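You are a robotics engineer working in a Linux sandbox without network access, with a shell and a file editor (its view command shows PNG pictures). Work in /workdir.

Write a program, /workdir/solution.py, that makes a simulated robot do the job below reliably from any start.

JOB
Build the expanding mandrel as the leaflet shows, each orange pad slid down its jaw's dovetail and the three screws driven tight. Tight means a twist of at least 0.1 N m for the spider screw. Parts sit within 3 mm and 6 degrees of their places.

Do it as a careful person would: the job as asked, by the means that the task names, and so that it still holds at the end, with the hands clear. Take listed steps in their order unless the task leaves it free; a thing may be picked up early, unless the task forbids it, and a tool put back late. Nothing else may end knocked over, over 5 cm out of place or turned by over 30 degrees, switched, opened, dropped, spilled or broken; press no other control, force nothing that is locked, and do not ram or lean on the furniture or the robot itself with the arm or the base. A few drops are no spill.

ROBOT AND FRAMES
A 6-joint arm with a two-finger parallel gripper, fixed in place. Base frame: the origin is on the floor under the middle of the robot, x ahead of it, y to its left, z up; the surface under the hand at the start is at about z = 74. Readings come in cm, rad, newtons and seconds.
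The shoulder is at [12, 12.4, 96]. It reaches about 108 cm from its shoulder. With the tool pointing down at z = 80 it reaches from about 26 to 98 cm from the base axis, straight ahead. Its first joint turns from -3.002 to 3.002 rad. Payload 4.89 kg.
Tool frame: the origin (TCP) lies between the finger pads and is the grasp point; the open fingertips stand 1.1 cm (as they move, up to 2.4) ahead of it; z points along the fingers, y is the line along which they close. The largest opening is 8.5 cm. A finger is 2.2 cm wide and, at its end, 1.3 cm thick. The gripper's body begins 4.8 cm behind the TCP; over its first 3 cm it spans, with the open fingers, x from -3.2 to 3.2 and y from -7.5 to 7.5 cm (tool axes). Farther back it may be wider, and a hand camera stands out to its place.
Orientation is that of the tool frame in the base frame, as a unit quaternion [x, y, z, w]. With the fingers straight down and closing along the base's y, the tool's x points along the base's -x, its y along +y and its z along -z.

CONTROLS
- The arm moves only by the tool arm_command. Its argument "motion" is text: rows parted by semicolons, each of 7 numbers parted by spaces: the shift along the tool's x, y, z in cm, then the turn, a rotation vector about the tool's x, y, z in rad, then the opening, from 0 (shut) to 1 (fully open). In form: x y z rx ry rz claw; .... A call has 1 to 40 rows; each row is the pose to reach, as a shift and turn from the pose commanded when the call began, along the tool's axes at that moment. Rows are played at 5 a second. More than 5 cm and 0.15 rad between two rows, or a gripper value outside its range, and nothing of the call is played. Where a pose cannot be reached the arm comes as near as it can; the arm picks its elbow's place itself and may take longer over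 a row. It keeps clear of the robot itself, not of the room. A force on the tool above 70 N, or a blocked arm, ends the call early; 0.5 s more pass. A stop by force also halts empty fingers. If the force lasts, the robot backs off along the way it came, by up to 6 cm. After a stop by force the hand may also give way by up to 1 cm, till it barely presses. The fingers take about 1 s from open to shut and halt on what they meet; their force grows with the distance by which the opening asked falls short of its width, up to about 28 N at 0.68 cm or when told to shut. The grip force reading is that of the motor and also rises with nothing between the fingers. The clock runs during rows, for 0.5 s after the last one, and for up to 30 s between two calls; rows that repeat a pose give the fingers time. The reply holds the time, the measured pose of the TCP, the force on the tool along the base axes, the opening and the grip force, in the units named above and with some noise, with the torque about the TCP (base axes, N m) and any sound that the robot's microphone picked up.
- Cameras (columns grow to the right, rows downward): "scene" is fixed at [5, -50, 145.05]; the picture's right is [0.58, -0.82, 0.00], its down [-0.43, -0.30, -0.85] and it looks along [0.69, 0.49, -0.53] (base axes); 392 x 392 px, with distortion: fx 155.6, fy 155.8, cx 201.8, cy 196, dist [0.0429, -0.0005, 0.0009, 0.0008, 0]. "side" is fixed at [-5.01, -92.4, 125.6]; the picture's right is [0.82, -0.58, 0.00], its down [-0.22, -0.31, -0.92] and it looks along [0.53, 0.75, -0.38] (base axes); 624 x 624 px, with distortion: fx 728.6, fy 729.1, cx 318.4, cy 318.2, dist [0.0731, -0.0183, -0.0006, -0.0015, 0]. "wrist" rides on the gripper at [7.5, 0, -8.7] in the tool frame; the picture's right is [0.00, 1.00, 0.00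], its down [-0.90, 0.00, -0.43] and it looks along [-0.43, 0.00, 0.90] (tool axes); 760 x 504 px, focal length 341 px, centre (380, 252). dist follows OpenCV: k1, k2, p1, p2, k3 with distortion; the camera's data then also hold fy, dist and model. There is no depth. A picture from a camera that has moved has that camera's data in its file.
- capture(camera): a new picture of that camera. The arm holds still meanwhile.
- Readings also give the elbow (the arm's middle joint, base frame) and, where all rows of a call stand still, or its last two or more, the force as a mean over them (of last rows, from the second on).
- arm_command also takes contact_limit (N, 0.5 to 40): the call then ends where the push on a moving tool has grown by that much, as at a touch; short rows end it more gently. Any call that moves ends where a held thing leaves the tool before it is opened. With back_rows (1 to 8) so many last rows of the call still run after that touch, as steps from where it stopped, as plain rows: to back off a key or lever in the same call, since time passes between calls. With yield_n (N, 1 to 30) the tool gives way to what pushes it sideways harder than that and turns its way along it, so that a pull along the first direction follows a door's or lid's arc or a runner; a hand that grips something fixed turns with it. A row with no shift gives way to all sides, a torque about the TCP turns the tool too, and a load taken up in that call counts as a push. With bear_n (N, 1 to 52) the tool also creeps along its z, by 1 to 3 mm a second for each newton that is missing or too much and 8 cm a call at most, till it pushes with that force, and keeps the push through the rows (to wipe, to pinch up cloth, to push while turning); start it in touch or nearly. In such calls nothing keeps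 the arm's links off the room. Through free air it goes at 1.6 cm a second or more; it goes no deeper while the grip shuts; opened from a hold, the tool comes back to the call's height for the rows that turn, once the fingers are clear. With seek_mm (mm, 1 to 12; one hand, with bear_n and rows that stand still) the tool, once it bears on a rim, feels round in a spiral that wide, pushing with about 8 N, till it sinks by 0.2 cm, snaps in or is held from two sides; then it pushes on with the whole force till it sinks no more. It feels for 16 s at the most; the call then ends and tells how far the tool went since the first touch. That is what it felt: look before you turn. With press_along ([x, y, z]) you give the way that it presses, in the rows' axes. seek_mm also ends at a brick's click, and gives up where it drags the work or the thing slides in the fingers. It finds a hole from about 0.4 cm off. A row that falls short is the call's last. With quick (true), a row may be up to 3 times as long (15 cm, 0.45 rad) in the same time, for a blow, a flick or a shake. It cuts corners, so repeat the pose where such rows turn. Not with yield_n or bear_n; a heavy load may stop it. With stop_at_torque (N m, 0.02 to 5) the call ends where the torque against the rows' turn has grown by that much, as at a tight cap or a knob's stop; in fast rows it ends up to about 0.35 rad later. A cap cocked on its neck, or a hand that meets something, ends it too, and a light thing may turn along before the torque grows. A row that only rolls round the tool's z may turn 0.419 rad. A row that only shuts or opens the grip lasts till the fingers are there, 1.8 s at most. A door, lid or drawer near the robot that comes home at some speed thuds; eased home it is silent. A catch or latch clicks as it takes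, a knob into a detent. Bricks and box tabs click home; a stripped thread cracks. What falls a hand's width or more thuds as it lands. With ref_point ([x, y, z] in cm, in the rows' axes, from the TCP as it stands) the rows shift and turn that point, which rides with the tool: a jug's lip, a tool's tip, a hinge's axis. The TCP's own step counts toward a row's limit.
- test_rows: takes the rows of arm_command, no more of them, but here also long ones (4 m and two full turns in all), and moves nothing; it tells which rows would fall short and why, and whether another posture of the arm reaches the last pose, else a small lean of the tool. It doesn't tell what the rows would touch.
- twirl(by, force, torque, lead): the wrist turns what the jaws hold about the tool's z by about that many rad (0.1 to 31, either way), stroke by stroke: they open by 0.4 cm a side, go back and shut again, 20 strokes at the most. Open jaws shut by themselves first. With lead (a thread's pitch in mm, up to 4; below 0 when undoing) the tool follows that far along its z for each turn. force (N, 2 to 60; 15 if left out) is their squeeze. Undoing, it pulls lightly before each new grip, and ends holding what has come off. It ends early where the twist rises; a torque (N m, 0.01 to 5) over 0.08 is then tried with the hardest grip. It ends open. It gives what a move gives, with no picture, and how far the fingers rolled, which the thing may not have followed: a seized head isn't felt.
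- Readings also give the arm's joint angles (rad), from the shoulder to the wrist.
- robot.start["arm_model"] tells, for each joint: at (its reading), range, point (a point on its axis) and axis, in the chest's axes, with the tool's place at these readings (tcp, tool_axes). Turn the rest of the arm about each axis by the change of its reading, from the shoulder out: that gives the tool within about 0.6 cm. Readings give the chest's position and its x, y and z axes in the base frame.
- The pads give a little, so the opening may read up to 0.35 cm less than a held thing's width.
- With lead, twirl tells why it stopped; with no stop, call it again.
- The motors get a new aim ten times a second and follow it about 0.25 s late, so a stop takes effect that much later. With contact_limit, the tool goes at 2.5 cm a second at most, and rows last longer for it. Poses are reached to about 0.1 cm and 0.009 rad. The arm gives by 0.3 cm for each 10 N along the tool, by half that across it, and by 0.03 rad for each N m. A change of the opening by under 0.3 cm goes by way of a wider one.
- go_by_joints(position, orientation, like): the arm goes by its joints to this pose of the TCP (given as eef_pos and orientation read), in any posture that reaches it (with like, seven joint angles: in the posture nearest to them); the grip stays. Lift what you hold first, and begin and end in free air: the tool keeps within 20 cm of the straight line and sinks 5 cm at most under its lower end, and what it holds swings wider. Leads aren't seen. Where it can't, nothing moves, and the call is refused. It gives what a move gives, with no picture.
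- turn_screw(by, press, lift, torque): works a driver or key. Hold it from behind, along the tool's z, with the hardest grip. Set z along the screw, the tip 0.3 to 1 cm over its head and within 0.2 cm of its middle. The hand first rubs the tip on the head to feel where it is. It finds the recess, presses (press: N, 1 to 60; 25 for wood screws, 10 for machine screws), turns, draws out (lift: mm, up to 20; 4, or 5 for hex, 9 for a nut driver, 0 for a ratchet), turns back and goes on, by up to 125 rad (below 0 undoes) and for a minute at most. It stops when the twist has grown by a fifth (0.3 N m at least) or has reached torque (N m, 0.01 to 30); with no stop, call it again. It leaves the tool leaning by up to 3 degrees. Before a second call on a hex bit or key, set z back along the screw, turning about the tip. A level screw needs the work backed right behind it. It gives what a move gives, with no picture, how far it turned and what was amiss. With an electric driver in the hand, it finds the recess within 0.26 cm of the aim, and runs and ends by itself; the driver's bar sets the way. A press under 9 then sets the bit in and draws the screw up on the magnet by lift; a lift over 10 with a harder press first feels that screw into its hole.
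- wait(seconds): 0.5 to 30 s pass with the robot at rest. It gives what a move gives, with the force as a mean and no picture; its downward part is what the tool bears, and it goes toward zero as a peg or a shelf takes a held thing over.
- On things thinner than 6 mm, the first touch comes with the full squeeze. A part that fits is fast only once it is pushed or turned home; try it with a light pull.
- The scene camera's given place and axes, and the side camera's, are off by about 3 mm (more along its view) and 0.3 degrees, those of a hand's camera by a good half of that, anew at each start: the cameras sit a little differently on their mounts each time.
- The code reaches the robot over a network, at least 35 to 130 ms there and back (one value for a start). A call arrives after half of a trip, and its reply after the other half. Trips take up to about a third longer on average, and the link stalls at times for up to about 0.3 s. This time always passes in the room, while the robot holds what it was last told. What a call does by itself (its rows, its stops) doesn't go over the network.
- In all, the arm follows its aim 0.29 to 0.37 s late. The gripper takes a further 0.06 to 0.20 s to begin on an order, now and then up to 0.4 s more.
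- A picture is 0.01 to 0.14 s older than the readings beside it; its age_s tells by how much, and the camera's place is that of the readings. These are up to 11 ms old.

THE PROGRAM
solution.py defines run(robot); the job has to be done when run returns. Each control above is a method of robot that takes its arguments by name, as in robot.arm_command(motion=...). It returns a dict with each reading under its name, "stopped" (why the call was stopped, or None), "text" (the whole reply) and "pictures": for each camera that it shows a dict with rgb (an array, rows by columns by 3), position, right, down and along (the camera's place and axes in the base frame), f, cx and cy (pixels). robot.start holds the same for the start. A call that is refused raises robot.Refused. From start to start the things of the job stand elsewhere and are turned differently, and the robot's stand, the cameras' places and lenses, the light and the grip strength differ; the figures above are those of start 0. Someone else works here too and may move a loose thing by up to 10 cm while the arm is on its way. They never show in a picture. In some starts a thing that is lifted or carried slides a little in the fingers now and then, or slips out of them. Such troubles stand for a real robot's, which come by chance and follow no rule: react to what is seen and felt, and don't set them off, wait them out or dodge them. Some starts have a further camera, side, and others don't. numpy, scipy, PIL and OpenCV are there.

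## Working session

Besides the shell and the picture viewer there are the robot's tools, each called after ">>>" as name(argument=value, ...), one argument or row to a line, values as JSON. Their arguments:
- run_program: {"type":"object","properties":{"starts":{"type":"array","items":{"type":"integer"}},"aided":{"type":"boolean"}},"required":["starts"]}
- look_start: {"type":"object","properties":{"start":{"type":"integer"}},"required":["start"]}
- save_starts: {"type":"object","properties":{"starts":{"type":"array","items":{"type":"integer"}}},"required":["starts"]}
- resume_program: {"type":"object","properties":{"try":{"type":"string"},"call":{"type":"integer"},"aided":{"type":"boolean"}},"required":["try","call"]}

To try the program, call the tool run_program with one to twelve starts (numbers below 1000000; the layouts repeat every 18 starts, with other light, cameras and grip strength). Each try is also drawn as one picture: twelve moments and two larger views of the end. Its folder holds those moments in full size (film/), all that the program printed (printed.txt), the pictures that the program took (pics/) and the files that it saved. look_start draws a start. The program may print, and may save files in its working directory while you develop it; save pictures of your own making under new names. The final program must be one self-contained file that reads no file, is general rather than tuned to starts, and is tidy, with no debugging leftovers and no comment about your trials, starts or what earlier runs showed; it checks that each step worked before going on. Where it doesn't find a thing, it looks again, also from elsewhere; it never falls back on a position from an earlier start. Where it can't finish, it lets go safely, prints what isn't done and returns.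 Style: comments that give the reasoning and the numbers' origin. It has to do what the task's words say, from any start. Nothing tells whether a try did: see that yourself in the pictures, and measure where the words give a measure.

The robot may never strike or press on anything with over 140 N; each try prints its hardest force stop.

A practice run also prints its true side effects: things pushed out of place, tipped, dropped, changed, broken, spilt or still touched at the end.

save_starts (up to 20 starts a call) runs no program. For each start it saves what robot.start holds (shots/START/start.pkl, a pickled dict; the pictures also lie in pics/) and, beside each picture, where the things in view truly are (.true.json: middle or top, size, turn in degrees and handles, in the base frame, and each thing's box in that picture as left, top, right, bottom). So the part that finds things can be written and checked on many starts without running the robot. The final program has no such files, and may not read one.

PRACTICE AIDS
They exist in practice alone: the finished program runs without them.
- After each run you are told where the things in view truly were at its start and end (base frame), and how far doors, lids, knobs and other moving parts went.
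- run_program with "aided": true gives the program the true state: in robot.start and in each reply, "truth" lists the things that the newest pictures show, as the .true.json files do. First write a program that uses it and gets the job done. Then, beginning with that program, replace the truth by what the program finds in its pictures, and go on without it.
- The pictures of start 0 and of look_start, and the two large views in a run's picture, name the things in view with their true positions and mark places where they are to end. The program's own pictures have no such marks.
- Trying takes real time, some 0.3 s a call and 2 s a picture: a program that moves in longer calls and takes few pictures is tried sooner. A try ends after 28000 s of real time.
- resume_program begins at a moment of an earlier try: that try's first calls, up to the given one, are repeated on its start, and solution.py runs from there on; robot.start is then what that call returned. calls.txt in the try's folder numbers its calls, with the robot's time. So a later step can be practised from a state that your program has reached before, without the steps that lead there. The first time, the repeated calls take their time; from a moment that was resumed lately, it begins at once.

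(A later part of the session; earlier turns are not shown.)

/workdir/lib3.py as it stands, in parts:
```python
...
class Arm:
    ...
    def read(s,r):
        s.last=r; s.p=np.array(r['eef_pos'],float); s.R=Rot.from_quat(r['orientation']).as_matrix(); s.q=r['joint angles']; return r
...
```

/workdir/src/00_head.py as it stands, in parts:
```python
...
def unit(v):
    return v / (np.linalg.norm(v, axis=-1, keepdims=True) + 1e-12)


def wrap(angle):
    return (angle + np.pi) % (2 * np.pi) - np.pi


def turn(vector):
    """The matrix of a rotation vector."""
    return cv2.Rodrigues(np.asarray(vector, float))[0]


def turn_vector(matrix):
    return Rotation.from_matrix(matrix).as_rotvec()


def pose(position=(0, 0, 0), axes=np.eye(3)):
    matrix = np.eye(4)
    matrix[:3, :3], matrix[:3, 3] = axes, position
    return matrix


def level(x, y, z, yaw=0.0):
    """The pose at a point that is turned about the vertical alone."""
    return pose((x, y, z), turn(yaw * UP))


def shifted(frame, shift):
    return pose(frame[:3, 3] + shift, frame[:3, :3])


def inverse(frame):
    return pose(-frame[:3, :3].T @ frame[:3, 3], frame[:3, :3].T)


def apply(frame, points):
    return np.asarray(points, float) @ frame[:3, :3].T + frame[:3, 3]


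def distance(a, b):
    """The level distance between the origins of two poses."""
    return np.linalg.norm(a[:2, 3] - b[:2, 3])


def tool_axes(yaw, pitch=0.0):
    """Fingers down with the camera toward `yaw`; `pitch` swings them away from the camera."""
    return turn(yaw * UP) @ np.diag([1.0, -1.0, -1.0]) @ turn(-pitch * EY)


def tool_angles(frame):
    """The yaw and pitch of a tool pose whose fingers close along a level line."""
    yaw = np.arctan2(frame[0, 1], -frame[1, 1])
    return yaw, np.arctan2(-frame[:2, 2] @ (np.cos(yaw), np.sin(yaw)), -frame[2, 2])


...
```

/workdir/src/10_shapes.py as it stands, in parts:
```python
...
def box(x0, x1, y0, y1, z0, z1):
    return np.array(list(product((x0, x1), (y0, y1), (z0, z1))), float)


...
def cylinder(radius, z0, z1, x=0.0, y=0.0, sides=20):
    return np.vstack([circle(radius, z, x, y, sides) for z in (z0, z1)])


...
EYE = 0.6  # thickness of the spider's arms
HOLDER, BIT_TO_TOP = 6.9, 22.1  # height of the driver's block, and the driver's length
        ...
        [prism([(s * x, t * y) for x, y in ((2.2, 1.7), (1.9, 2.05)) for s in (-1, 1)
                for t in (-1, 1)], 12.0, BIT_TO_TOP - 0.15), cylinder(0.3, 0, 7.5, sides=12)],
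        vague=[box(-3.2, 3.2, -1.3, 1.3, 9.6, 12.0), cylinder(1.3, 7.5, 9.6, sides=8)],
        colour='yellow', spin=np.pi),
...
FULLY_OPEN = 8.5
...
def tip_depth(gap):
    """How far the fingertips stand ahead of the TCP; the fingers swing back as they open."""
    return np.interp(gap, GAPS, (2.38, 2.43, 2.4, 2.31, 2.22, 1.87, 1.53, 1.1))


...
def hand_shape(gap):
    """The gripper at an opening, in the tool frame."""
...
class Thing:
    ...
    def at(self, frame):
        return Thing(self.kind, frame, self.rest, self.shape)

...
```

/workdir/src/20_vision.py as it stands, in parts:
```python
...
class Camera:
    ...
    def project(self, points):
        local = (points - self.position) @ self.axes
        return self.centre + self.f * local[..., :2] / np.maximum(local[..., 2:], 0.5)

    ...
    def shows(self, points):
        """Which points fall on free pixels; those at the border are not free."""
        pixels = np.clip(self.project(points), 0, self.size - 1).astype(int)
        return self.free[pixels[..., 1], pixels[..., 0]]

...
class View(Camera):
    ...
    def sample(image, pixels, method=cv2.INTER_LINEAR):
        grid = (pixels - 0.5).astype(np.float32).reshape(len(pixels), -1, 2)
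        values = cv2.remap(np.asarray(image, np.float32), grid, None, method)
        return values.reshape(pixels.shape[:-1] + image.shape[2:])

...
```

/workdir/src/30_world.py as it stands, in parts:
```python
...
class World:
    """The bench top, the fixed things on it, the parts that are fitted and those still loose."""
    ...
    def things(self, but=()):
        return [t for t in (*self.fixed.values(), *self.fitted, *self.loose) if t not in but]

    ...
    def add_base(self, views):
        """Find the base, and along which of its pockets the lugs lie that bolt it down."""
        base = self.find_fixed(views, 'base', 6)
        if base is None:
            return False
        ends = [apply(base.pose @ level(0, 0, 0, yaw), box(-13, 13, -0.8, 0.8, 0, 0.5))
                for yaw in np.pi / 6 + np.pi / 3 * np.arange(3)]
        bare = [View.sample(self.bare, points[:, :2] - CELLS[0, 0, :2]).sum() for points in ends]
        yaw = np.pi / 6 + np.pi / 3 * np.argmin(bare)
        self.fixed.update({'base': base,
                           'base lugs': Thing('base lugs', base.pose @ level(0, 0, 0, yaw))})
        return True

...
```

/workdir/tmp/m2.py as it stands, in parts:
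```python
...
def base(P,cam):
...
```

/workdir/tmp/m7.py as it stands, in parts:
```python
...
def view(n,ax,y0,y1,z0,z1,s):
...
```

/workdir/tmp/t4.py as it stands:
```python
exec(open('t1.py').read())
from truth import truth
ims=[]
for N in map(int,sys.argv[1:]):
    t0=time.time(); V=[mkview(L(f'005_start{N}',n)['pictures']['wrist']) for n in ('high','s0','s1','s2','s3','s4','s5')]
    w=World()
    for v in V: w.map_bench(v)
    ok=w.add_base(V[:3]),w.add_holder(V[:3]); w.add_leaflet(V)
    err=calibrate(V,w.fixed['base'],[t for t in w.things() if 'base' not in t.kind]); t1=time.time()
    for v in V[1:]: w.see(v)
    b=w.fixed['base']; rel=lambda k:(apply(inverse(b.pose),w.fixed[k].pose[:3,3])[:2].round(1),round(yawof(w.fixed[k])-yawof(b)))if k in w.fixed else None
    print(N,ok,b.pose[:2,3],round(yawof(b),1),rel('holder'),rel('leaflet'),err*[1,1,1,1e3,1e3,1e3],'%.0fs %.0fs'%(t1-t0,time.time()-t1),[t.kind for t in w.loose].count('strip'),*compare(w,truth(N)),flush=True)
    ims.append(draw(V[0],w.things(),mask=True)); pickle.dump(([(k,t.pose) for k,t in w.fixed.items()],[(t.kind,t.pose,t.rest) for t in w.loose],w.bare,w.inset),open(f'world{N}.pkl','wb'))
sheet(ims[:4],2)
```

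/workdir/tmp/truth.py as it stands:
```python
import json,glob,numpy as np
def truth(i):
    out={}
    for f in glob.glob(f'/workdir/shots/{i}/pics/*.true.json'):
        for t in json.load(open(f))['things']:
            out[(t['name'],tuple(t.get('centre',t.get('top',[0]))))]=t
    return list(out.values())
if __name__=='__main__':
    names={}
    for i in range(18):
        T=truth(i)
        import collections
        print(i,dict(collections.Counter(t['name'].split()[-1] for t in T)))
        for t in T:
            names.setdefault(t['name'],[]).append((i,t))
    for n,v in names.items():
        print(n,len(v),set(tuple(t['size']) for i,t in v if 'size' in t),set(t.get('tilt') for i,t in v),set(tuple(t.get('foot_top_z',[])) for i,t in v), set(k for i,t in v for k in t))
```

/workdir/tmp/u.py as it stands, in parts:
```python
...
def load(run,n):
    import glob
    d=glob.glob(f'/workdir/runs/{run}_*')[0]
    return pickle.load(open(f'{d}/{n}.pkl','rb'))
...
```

View /workdir/tmp/a.png

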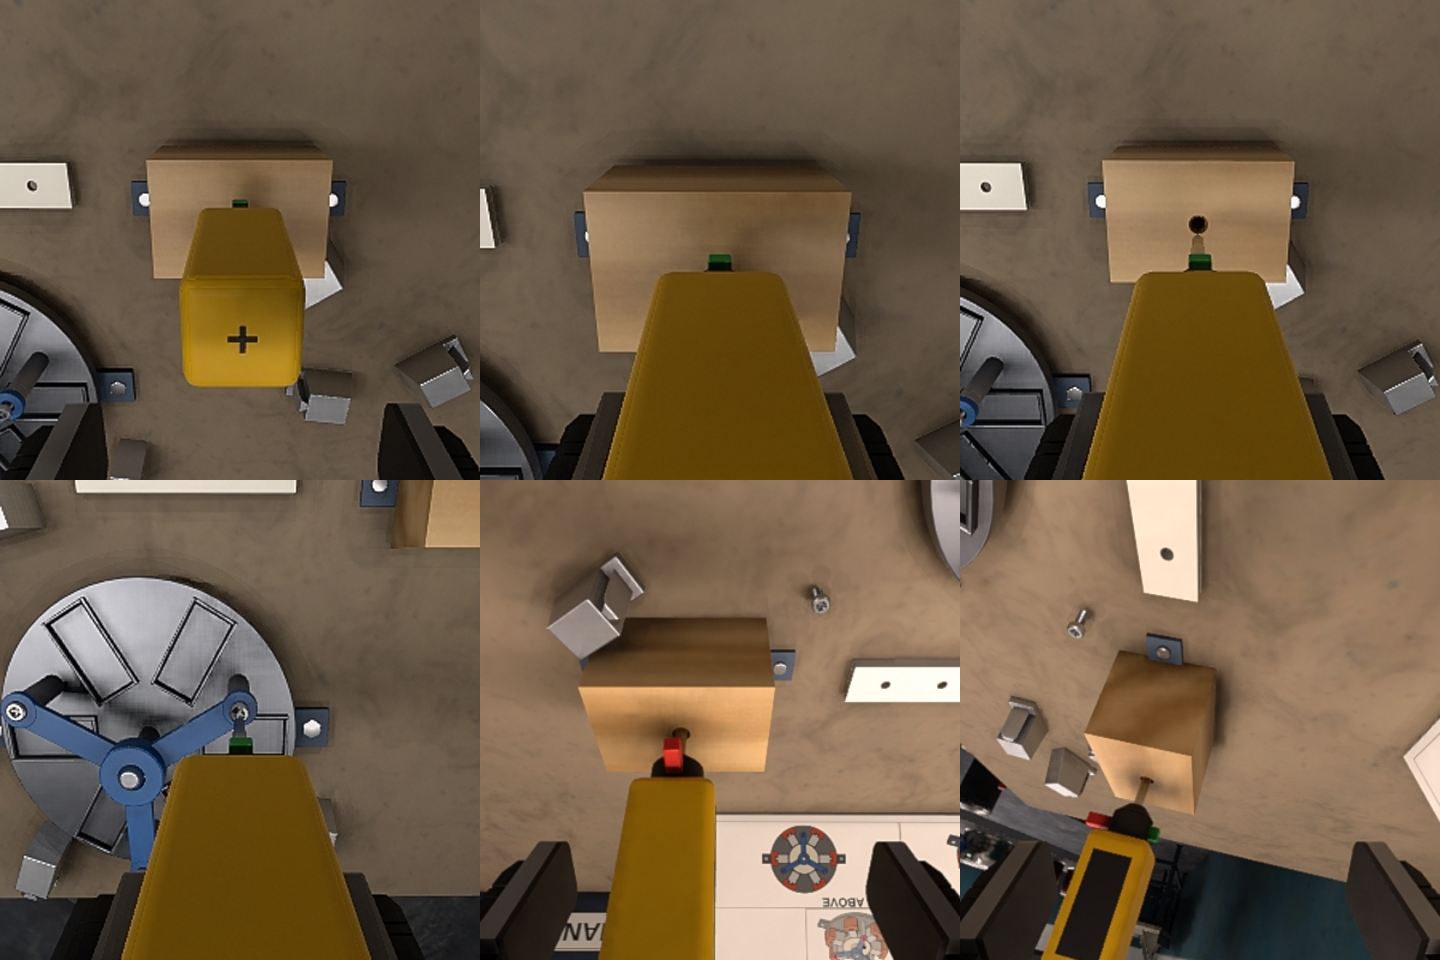

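```bash
cd /workdir
cat > src/40_arm.py <<'E'
# ---------------------------------------------------------------------------------------------
# The arm
# ---------------------------------------------------------------------------------------------

# Link lengths, as robot.start['arm_model'] gives them.
UPPER_ARM, FOREARM, SIDESTEP, WRIST_LINK, TOOL_LENGTH = 42.5, 39.22, 13.33, 10.0, 24.2
TOUCH = 3.0  # a push that is well over the sensor's noise and doesn't shift a part in the fingers


class Stopped(Exception):
    """A move through free air has ended early."""


class Arm:
    """Kinematics and moves. Rows count from the commanded pose, so that is kept as `aim`."""

    def __init__(self, robot):
        self.robot, model = robot, robot.start['arm_model']
        self.shoulder = np.add(robot.start['chest position'], model['point'][0])
        self.limits = np.delete(model['range'], 2, axis=0) + (0.06, -0.06)  # entry 2 is no joint
        self._read(robot.start)
        self.aim, self.opening = self.tool, FULLY_OPEN

    def _read(self, reply):
        self.reply, self.gap = reply, reply['finger_gap']
        self.tool = pose(reply['eef_pos'], Rotation.from_quat(reply['orientation']).as_matrix())

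    def posture(self, tool):
        """The six joint angles for a pose and points along the links; None if out of reach."""
        x, z = tool[:3, 0], tool[:3, 2]
        wrist = tool[:3, 3] - TOOL_LENGTH * z - self.shoulder
        swing = np.arctan2(wrist[1], wrist[0]) - np.arcsin(min(1, SIDESTEP / np.hypot(*wrist[:2])))
        out, side = turn(swing * UP).T[:2]
        link = unit(np.cross(z, side))
        end = wrist - WRIST_LINK * link - SIDESTEP * side
        span = np.linalg.norm(end)
        # Folded tighter the arm meets itself; near full stretch or a straight wrist it is unsteady.
        if not 24 < span < UPPER_ARM + FOREARM - 0.3 or abs(z @ side) > 0.97:
            return None
        bend = np.arccos((span ** 2 - UPPER_ARM ** 2 - FOREARM ** 2) / (2 * UPPER_ARM * FOREARM))
        lean = np.arctan2(end @ out, end[2]) - np.arcsin(FOREARM * np.sin(bend) / span)
        angles = np.array([swing, lean, bend, lean + bend + np.arctan2(link[2], link @ out),
                           np.arccos(z @ side), np.arctan2(np.cross(x, link) @ z, -link @ x)])
        if ((angles < self.limits[:, 0]) | (angles > self.limits[:, 1])).any():
            return None
        elbow = UPPER_ARM * (np.sin(lean) * out + np.cos(lean) * UP)
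        joints = np.array([elbow, end, end + SIDESTEP * side, wrist, wrist + 6 * z])
        share = np.linspace(0, 1, 8)[:, None, None]
        return angles, (joints[:-1] + share * np.diff(joints, axis=0)).reshape(-1, 3) + self.shoulder

    def stance(self, tool):
        """Bearing and radius about the first joint, height, yaw and pitch of a pose."""
        x, y = tool[:2, 3] - self.shoulder[:2]
        return np.array([np.arctan2(y, x), np.hypot(x, y), tool[2, 3], *tool_angles(tool)])

    def tool_at(self, bearing, radius, height, yaw, pitch):
        x, y = self.shoulder[:2] + radius * np.array([np.cos(bearing), np.sin(bearing)])
        return pose((x, y, height), tool_axes(yaw, pitch))

    def sweep(self, start, goal, step):
        """Poses from one to the other, the way round that the last joint's range allows."""
        a, b = self.stance(start), self.stance(goal)
        rolls = [wrap(s[0] + np.pi - s[3] - np.arcsin(SIDESTEP / s[1])) for s in (a, b)]
        change = b - a
        change[3] += 2 * np.pi * np.round((change[0] - rolls[1] + rolls[0] - change[3]) / (2 * np.pi))
        length = np.linalg.norm(change[:3] * (max(a[1], b[1]), 1, 1))
        count = int(max(length / step, np.hypot(*change[3:]) * 31 / step)) + 1  # 4.3 cm: 0.14 rad
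        return [self.tool_at(*(a + change * k / count)) for k in range(1, count)] + [goal]

    def _rows(self, poses):
        steps = [inverse(self.aim) @ frame for frame in poses]
        return '; '.join(' '.join(f'{value:.6f}' for value in (
            *step[:3, 3], *turn_vector(step[:3, :3]), self.opening / FULLY_OPEN)) for step in steps)

    def play(self, poses, **options):
        """One call through these poses. True if it ran to its end."""
        start = self.aim
        self._read(self.robot.arm_command(motion=self._rows(poses), **options))
        stopped = self.reply['stopped'] or ''
        if "row's line" in stopped:  # at a touch, the aim stays on the line that it was following
            way = unit(poses[-1][:3, 3] - start[:3, 3])
            self.aim = shifted(start, way * (way @ (self.tool[:3, 3] - start[:3, 3])))
        elif stopped or 'out of reach' in self.reply['text']:
            self.aim = self.tool
        else:
            self.aim = poses[-1]
            return True
        return False

    def travel(self, corners):
        """Through free air. Each leg ends at rest, as the arm's lag would cut the corners."""
        for corner in corners:
            poses = self.sweep(self.aim, corner, 4.3) + [corner]
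            for first in range(0, len(poses), 20):  # 20 rows turn by less than half a turn
                if not self.play(poses[first:first + 20]):
                    raise Stopped(self.reply['stopped'] or 'out of reach')

    def slide(self, goal, step, force=None):
        """A short straight move, ended by a push of `force`. True if it got there."""
        while True:
            way = goal[:3, 3] - self.aim[:3, 3]
            count = int(np.linalg.norm(way) / step) + 1
            poses = [shifted(goal, way * (k / count - 1)) for k in range(1, min(count, 39) + 1)]
            if not self.play(poses + poses[-1:], **({'contact_limit': force} if force else {})):
                return False
            if count <= 39:
                return True

    def rise(self, height):
        return self.slide(shifted(self.aim, max(height, 0) * UP), 0.8)

    def come_down(self, goal, tolerance=0.05):
        """Straight down onto a pose from above it. False if something is touched on the way.

        Friction leaves the arm up to 0.3 cm off after a long move but under 0.1 cm after a short
        one, so the error is steered out over a series of short steps.
        """
        top = self.aim[2, 3] - goal[2, 3]
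        heights = [top - 0.3, top - 0.6] * int(top > 2.5) + [h for h in (1.2, 0.7, 0.4, 0.2) if h < top]
        for index, height in enumerate(heights + [0, 0.15, 0, 0.15, 0]):
            if index:
                error = turn_vector(self.tool[:3, :3] @ self.aim[:3, :3].T)
                self.aim = pose(0.3 * self.aim[:3, 3] + 0.7 * self.tool[:3, 3],
                                turn(0.5 * error) @ self.aim[:3, :3])
            drop = self.aim[2, 3] - goal[2, 3] - height
            if not self.slide(shifted(goal, height * UP), 0.3 if drop > 1 else 0.15, TOUCH):
                return False
            if height == 0 and distance(self.tool, goal) < tolerance:
                break
        return True

    def grip(self, opening):
        """Set the fingers, and return the gap at which they come to rest."""
        self.opening = float(np.clip(opening, 0, FULLY_OPEN))
        self.play([self.aim] * 4)
        return self.gap

    def drive(self, tip, force, torque):
        """Push down along a vertical through `tip` for 7 s. True if the twist has ended it.

        The stop is armed against the rows' turn, so they creep clockwise by 1 mrad each.
        """
        down = -self.aim[2, :3]
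        rows = '; '.join(' '.join(f'{value:.6f}' for value in (0, 0, 0, *(0.001 * k * down), 0))
                         for k in range(1, 37))
        self._read(self.robot.arm_command(
            motion=rows, bear_n=force, stop_at_torque=torque, press_along=down.tolist(),
            ref_point=apply(inverse(self.tool), tip).tolist()))
        self.aim = self.tool
        return bool(self.reply['stopped'])


E
cat > src/50_plan.py <<'E'
# ---------------------------------------------------------------------------------------------
# Planning paths and grasps
# ---------------------------------------------------------------------------------------------

# A way to pinch a thing, in its own frame. The fingers close along `axis` (None: any line across
# its z) on `spot`, which lies `bite` behind their tips; no tip may go lower than `floor` over
# what the thing stands on. Only an `exact` pinch leaves it known well enough to be fitted.
Pinch = namedtuple('Pinch', 'axis width spot bite floor exact')
PINCHES = {
    'spring': [Pinch(None, 2.4, (0, 0, 1.2), 0.4, 0.15, True)],
    # A jaw's exact pinch is shallow, or the gripper's outer links would land on the posts.
    'jaw': [Pinch(EY, 2.4, (-0.15, 0, 3.55), 0.6, 0.15, True),
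            Pinch(EY, 2.4, (-0.2, 0, 2.4), 0.9, 0.15, False),
            Pinch(EX, 4.1, (0, 0, 2.6), 0.5, 0.15, False)],
    'pad': [Pinch(EY, 4.2, (-0.1, 0, 2.4), 0.8, 0.15, True),
            Pinch(EX, 2.0, (0, 0, 2.1), 0.8, 0.15, False)],
    'cone': [Pinch(None, 3.55, (0, 0, 3.2), 0.7, 2.45, True)],
    'spider': [Pinch(None, 3.5, (0, 0, 1.35), 0.6, EYE + 0.15, True)],
    'screw': [Pinch(None, 1.08, (0, 0, 1.6), 0.35, 0.08, True)],
    'driver': [Pinch(EY, 4.15, (0, 0, 18.5), 1.4, 0, True)],  # on its black patches
}

# `held` is the thing in the tool's frame once the fingers have shut.
Grasp = namedtuple('Grasp', 'cost tool opening width held')
Plan = namedtuple('Plan', 'thing grasp place')


def grasps(thing, exact):
    """All ways to take hold of a thing, the plainest first: fingers down, square on, wide open."""
    found, axes, stand = [], thing.pose[:3, :3], apply(thing.pose, thing.shape.corners)[:, 2].min()
    for pinch in PINCHES[thing.kind]:
        if pinch.axis is None and abs(axes[2, 2]) > 0.9:
            lines = [(yaw, 0.0) for yaw in np.arange(24) * np.pi / 12]
        else:
            line = unit(np.cross(UP, axes[:, 2])) if pinch.axis is None else axes @ pinch.axis
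            if abs(line[2]) > 0.3 or exact and not pinch.exact:
                continue
            # Fingers that close a little askew swing the thing square, which widens the choice.
            lines = list(product(np.arctan2(line[0], -line[1]) + np.array([0, np.pi]),
                                 (0.0,) if exact else (0.0, -0.25, 0.25)))
        spot = apply(thing.pose, pinch.spot)
        for (yaw, skew), pitch in product(lines, np.arange(-9, 10) * 0.1):
            frame, reach = tool_axes(yaw + skew, pitch), tip_depth(pinch.width) - pinch.bite
            squared = pose(spot, turn(skew * UP)) @ shifted(thing.pose, -spot)
            for aside in (0.0, -0.55, 0.55) if thing.kind == 'screw' or abs(pitch) > 0.35 else (0.0,):
                tool = pose(spot - frame @ (aside, 0, reach), frame)
                lowest = apply(tool, (np.sign(-frame[2, 0]) * 1.1, 0, reach + pinch.bite))[2]
                tool = shifted(tool, max(0.0, stand + pinch.floor - lowest) * UP)
                x, _, z = apply(inverse(tool), spot)
                if abs(x) < 0.85 and z < reach + pinch.bite - 0.2:  # the spot is still on the pads
                    cost = 2 * abs(pitch) + 4 * abs(skew) + abs(aside) + 0.5 * (pinch.axis is EX)
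                    held = thing.at(inverse(tool) @ squared)
                    found += [Grasp(cost + extra, tool, pinch.width + slack + 4 * abs(skew),
                                    pinch.width, held) for slack, extra in ((1.3, 0), (0.6, 0.7))]
    return sorted(found, key=lambda grasp: grasp.cost)


class Room:
    """Tells how much room the hand, what it holds and the arm have among a set of things."""

    def __init__(self, arm, things):
        self.arm, self.things = arm, things
        self.points = [apply(thing.pose, thing.shape.skeleton) for thing in things]
        self.low = np.array([points.min(0) for points in self.points]).reshape(-1, 3)
        self.high = np.array([points.max(0) for points in self.points]).reshape(-1, 3)

    def _near(self, points, reach):
        """Pairs of a thing's number and those of the points that come within reach of its box."""
        close = ((points.min(0) < self.high + reach) & (points.max(0) > self.low - reach)).all(1)
        for k in np.flatnonzero(close):
            near = ((points < self.high[k] + reach) & (points > self.low[k] - reach)).all(1)
            yield k, points[near]

    def _depth(self, k, points):
        thing = self.things[k]
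        return thing.shape.clearance(apply(inverse(thing.pose), points)).min(initial=np.inf)

    def clearance(self, tool, opening, held=None, enough=1.5):
        """The least gap, up to `enough`; below zero if something is hit or out of reach."""
        posture = self.arm.posture(tool)
        if posture is None:
            return -1.0
        links, girth = posture[1], 6.0  # the joints' housings have a radius of up to 5.5 cm
        least = min(enough, links[:, 2].min() - TABLE - girth,
                    *[self._depth(k, near) - girth for k, near in self._near(links, girth + enough)])
        bodies = [(tool, hand_shape(round(min(opening, FULLY_OPEN), 1)))]
        for frame, shape in bodies + ([(tool @ held.pose, held.shape)] if held else []):
            points = apply(frame, shape.skeleton)
            # The fingertips are meant to come down to the bench; nothing else is.
            tips = shape.skeleton[:, 2] > (0.4 if shape is bodies[0][1] else np.inf)
            least = min(least, (points[:, 2] + 0.5 * tips).min() - TABLE)
            for k, near in self._near(points, enough):
                if least < 0:
                    break
                local = apply(inverse(frame), self.points[k])
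                local = local[((local > shape.corners.min(0) - least)
                               & (local < shape.corners.max(0) + least)).all(1)]
                least = min(least, self._depth(k, near), shape.clearance(local).min(initial=np.inf))
        return least

    def way_down(self, tool, opening, least):
        """The hand's clearance on the last 6 cm straight down to a pose, given up under `least`."""
        room = 1.0
        for height in np.arange(0, 6.1, 1.0):
            room = min(room, self.clearance(shifted(tool, height * UP), opening, None, room))
            if room < least:
                break
        return room

    def hover(self, tool, opening, held=None):
        """The lowest pose straight over this one that has ample room, or else the roomiest."""
        best, most = tool, -1.0
        for height in np.arange(1.5, 20, 0.75):
            above = shifted(tool, height * UP)
            room = self.clearance(above, opening, held)
            if room > most + 0.1:
                best, most = above, room
            if most > 1.3 or self.arm.posture(above) is None:
                break
        return best

    def _is_free(self, corners, opening, held, margin):
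        for start, goal in zip(corners, corners[1:]):
            poses = self.arm.sweep(start, goal, 1.5)
            postures = [self.arm.posture(frame) for frame in poses]
            if any(posture is None for posture in postures) or abs(
                    np.diff([posture[0] for posture in postures], axis=0)).max(initial=0) > 0.35:
                return False
            if any(self.clearance(frame, opening, held, margin) < margin for frame in poses):
                return False
        return True

    def _raised(self, tool, height, inward, upright):
        """The pose at a travel height, drawn in toward the robot as far as the reach demands."""
        bearing, radius, z, yaw, pitch = self.arm.stance(tool)
        for closer in np.arange(inward, 50, 2.0):
            raised = self.arm.tool_at(bearing, max(radius - closer, 38), max(z, height), yaw,
                                      0 if upright else pitch)
            if self.arm.posture(raised) is not None:
                return raised
        return tool

    def route(self, start, goal, opening, held=None):
        """Corners of a free path, as low as may be so that a slip does no harm; None if none is."""
        ends = min(self.clearance(frame, opening, held) for frame in (start, goal))
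        margin = np.clip(ends - 0.2, 0.1, 1.2)
        for inward, height in product((0, 12, 24), np.arange(TABLE + 6, TABLE + 46, 3.0)):
            corners = [start, self._raised(start, height, 0, False)]
            if inward:
                corners += [self._raised(frame, height, inward, True) for frame in (start, goal)]
            corners += [self._raised(goal, height, 0, False), goal]
            if self._is_free(corners, opening, held, margin):
                return [b for a, b in zip(corners, corners[1:]) if abs(a - b).max() > 0.02] or [goal]
        return None


def plan_move(arm, things, thing, places, exact):
    """The plainest grasp with which the thing can be taken and put at one of the places.

    A place is a pose of the thing. The first plan with 0.45 cm of room round the fingers is
    taken; failing that, the roomiest with 0.12 cm, which is what pictures and arm are good to.
    """
    others = Room(arm, [other for other in things if other is not thing])
    itself, best, most = Room(arm, [thing]), None, 0.12
    for grasp in grasps(thing, exact):
        if best and grasp.cost > best.grasp.cost + 1.5:
            break
        room = others.way_down(grasp.tool, grasp.opening, most)
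        if room <= most or itself.way_down(grasp.tool, grasp.opening, 0.1) < 0.1:
            continue
        tools = [(place, place @ inverse(grasp.held.pose)) for place in places]
        postures = [arm.posture(tool) if abs(tool[2, 1]) < 0.02 else None for _, tool in tools]
        roll = arm.posture(grasp.tool)[0][5]
        order = sorted((abs(posture[0][5] - roll) / 3 - tool[2, 2] * -6 - min(posture[0][2], 0.6), k)
                       for k, ((_, tool), posture) in enumerate(zip(tools, postures)) if posture)
        for _, k in order[:12]:
            if others.way_down(tools[k][1], release_gap(grasp), 0.03) >= 0.03:
                best, most = Plan(thing, grasp, tools[k][0]), room + 0.05
                break
        if most > 0.45:
            break
    return best


def release_gap(grasp):
    """Enough to let go; the fingers then still pass between a jaw and the posts."""
    return grasp.width + 0.45


E
python3 - <<'E'
s=open('/workdir/src/10_shapes.py').read()
s=s.replace("""12.0, BIT_TO_TOP - 0.15), cylinder(0.3, 0, 7.5, sides=12)],
        vague=[box(-3.2, 3.2, -1.3, 1.3, 9.6, 12.0), cylinder(1.3, 7.5, 9.6, sides=8)],""","""12.0, BIT_TO_TOP - 0.15)],
        vague=[box(-3.2, 3.2, -0.6, 0.6, 9.6, 11.2), cylinder(1.3, 8.5, 12, sides=8),
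               cylinder(0.35, 0, 8.5, sides=6)],  # bar, chuck and bit""")
open('/workdir/src/10_shapes.py','w').write(s)
s=open('/workdir/src/30_world.py').read()
a=s.index("        ends = [apply(base.pose"); b=s.index("        self.fixed.update({'base'")
s=s[:a]+'''        yaws, ends = np.pi / 6 + np.pi / 3 * np.arange(3), box(11, 12.3, -0.7, 0.7, 0.5, 0.5)
        covered = []
        for yaw in yaws:
            points = [apply(base.pose @ level(0, 0, 0, yaw + side), ends) for side in (0, np.pi)]
            warmth = [[view.sample(view.warm, view.project(end)).mean() for view in views
                       if view.shows(end).all()] or [0] for end in points]
            covered.append(max(np.median(end) for end in warmth))
        yaw = yaws[np.argmin(covered)]  # the lugs are dark blue, at both ends
'''+s[b:]
open('/workdir/src/30_world.py','w').write(s)
E
cat > tmp/t6.py <<'E'
exec(open('t1.py').read())
class R: start=pickle.load(open('/workdir/shots/0/start.pkl','rb'))
arm=Arm(R)
E=[]
for f in glob.glob('/workdir/runs/01[456]_*/*.pkl'):
    r=pickle.load(open(f,'rb'))['last']; arm._read(r); p=arm.posture(arm.tool)
    if p is None: print('none',r['joint angles']); continue
    E.append(abs(p[0]-np.delete(r['joint angles'],2)))
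print(len(E),np.max(E,0))
E
cd tmp; python3 t6.py; python3 t4.py 14 7 1 10 2 4 6 9 12 13 15 17 2>&1 | cut -c1-420
```

```text
44 [0.004 0.002 0.002 0.004 0.002 0.004]
14 (True, True) [29.35  70.036] 30.0 (array([25.6,  2.2]), 60) (array([18., 28.]), 60) [-0.004  0.211 -0.072 -2.541  2.65  -0.873] 5s 22s 1 [0.25 0.29] ['extra screw [58.9 82.6] r0 s5']
7 (True, True) [70.387 18.778] 105.0 (array([-10.7, -23.5]), -60) (array([ 25.9, -24. ]), -60) [-0.007  0.117  0.117  2.621  1.416  3.458] 6s 23s 2 [0.14 0.23] ['BAD screw [76.2 28.2] d0.88 y0 rest1 tilt78', 'extra screw [72.1  7.8] r0 s8', 'extra screw [58.3 30. ] r0 s7']
1 (True, True) [60.519 18.762] 105.0 (array([-10.4, -23.5]), -60) (array([ 17.1, -29. ]), -60) [-0.176 -0.154  0.03  -1.236 -1.883 -0.867] 6s 20s 1 [0.14 0.27] ['extra screw [75.9 -4.4] r0 s8', 'extra screw [59.5 29.5] r0 s8']
10 (True, True) [ 41.887 -29.479] 60.0 (array([-10.9, -23.5]), -60) (array([  5.6, -35.3]), -60) [-0.011  0.077 -0.061 -0.113  3.223 -1.336] 4s 27s 2 [0.15 0.34] ['MISS jaw [ 34.6 -64.8]', 'BAD spring [61.3 -5.4] d0.44 y0 rest0 tilt0', 'extra jaw [78.2 -6.7] r2 s3']
2 (True, True) [65.23  33.906] 105.0 (array([-10.8, -23.4]), -60) (array([-23.6, -43.2]), -21) [-0.042  0.175  0.04  -0.983  2.579  0.276] 5s 24s 3 [0.28 0.23] ['MISS jaw [62.5 21.8]', 'BAD pad [53.7 28.8] d0.38 y0 rest0 tilt0', 'BAD spring [69.2 50. ] d0.46 y0 rest0 tilt0', 'MISS spider [56.4 79.1]', 'extra screw [74.5 15.9] r0 s8', 'extra screw [51.2 46.7] r0 s9', 'extra screw [33.4 91.3] r1 s3', 'extra screw [29.6
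4 (True, True) [60.407 18.692] 105.0 (array([-10.7, -23.4]), -59) (array([ 21.6, -26. ]), -58) [-0.076  0.233  0.469  2.87   2.943 -0.678] 5s 19s 1 [0.05 0.15] ['extra screw [48.1 20.1] r0 s7', 'extra screw [44.7 18.5] r0 s7']
6 (True, True) [70.385 23.681] 105.0 (array([-10.7, -23.4]), -60) (array([ 25.5, -24. ]), -60) [-0.089  0.165 -0.191  3.733  3.332  4.251] 5s 16s 1 [0.09 0.11] ['extra screw [89.6 30.1] r0 s5']
9 (True, True) [65.413 23.821] 105.0 (array([-10.7, -23.6]), -60) (array([ 22.9, -25.8]), -60) [0.002 0.001 0.02  0.74  2.491 3.694] 5s 17s 1 [0.14 0.19] ['extra screw [57.4 14.9] r0 s8', 'extra screw [77.6 27.9] r0 s7', 'extra screw [103.6  40.1] r0 s4']
12 (True, True) [55.507 13.458] 105.1 (array([-10.6, -23.5]), -60) (array([ 11.9, -31.8]), -60) [-0.139  0.062 -0.036  0.171 -0.327  1.332] 5s 25s 1 [0.24 0.14] ['BAD screw [74.7  2.6] d0.36 y0 rest0 tilt0', 'extra screw [55.8 -0.2] r0 s8', 'extra screw [67.3 12.2] r0 s9', 'extra screw [75.2 63.3] r0 s4']
13 (True, True) [19.053 66.677] 30.0 (array([25.7,  2.5]), 60) (array([31.2, 20.2]), 60) [-0.102  0.089 -0.03   1.689  2.399 -1.893] 5s 27s 2 [0.21 0.07] ['extra screw [30.1 56.5] r0 s6', 'extra screw [13.5 78.4] r0 s7', 'extra jaw [ 10.7 103.1] r2 s5', 'extra screw [ 12.3 109. ] r1 s5']
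15 (True, True) [70.353 28.723] 105.0 (array([-11. , -23.4]), -60) (array([ 26.5, -13.3]), -64) [ 0.206  0.189 -0.146 -0.627  1.395  1.058] 6s 17s 1 [0.12 0.21] ['MISS spider [64.6 70.2]', 'extra screw [52.4 42.4] r0 s8', 'extra screw [75.9 54.6] r0 s7']
17 (True, True) [70.437 13.802] 105.0 (array([-10.8, -23.6]), -60) (array([ 26.1, -24. ]), -62) [ 0.033  0.11  -0.059  2.602  1.755 -2.443] 5s 40s 1 [0.13 0.22] ['MISS cone [71.9 37.3]', 'extra screw [58.4 11.9] r0 s6', 'extra screw [80.9 13.8] r0 s7', 'extra screw [73.1 42.1] r1 s6', 'extra jaw [104.1  24. ] r5 s4']
```

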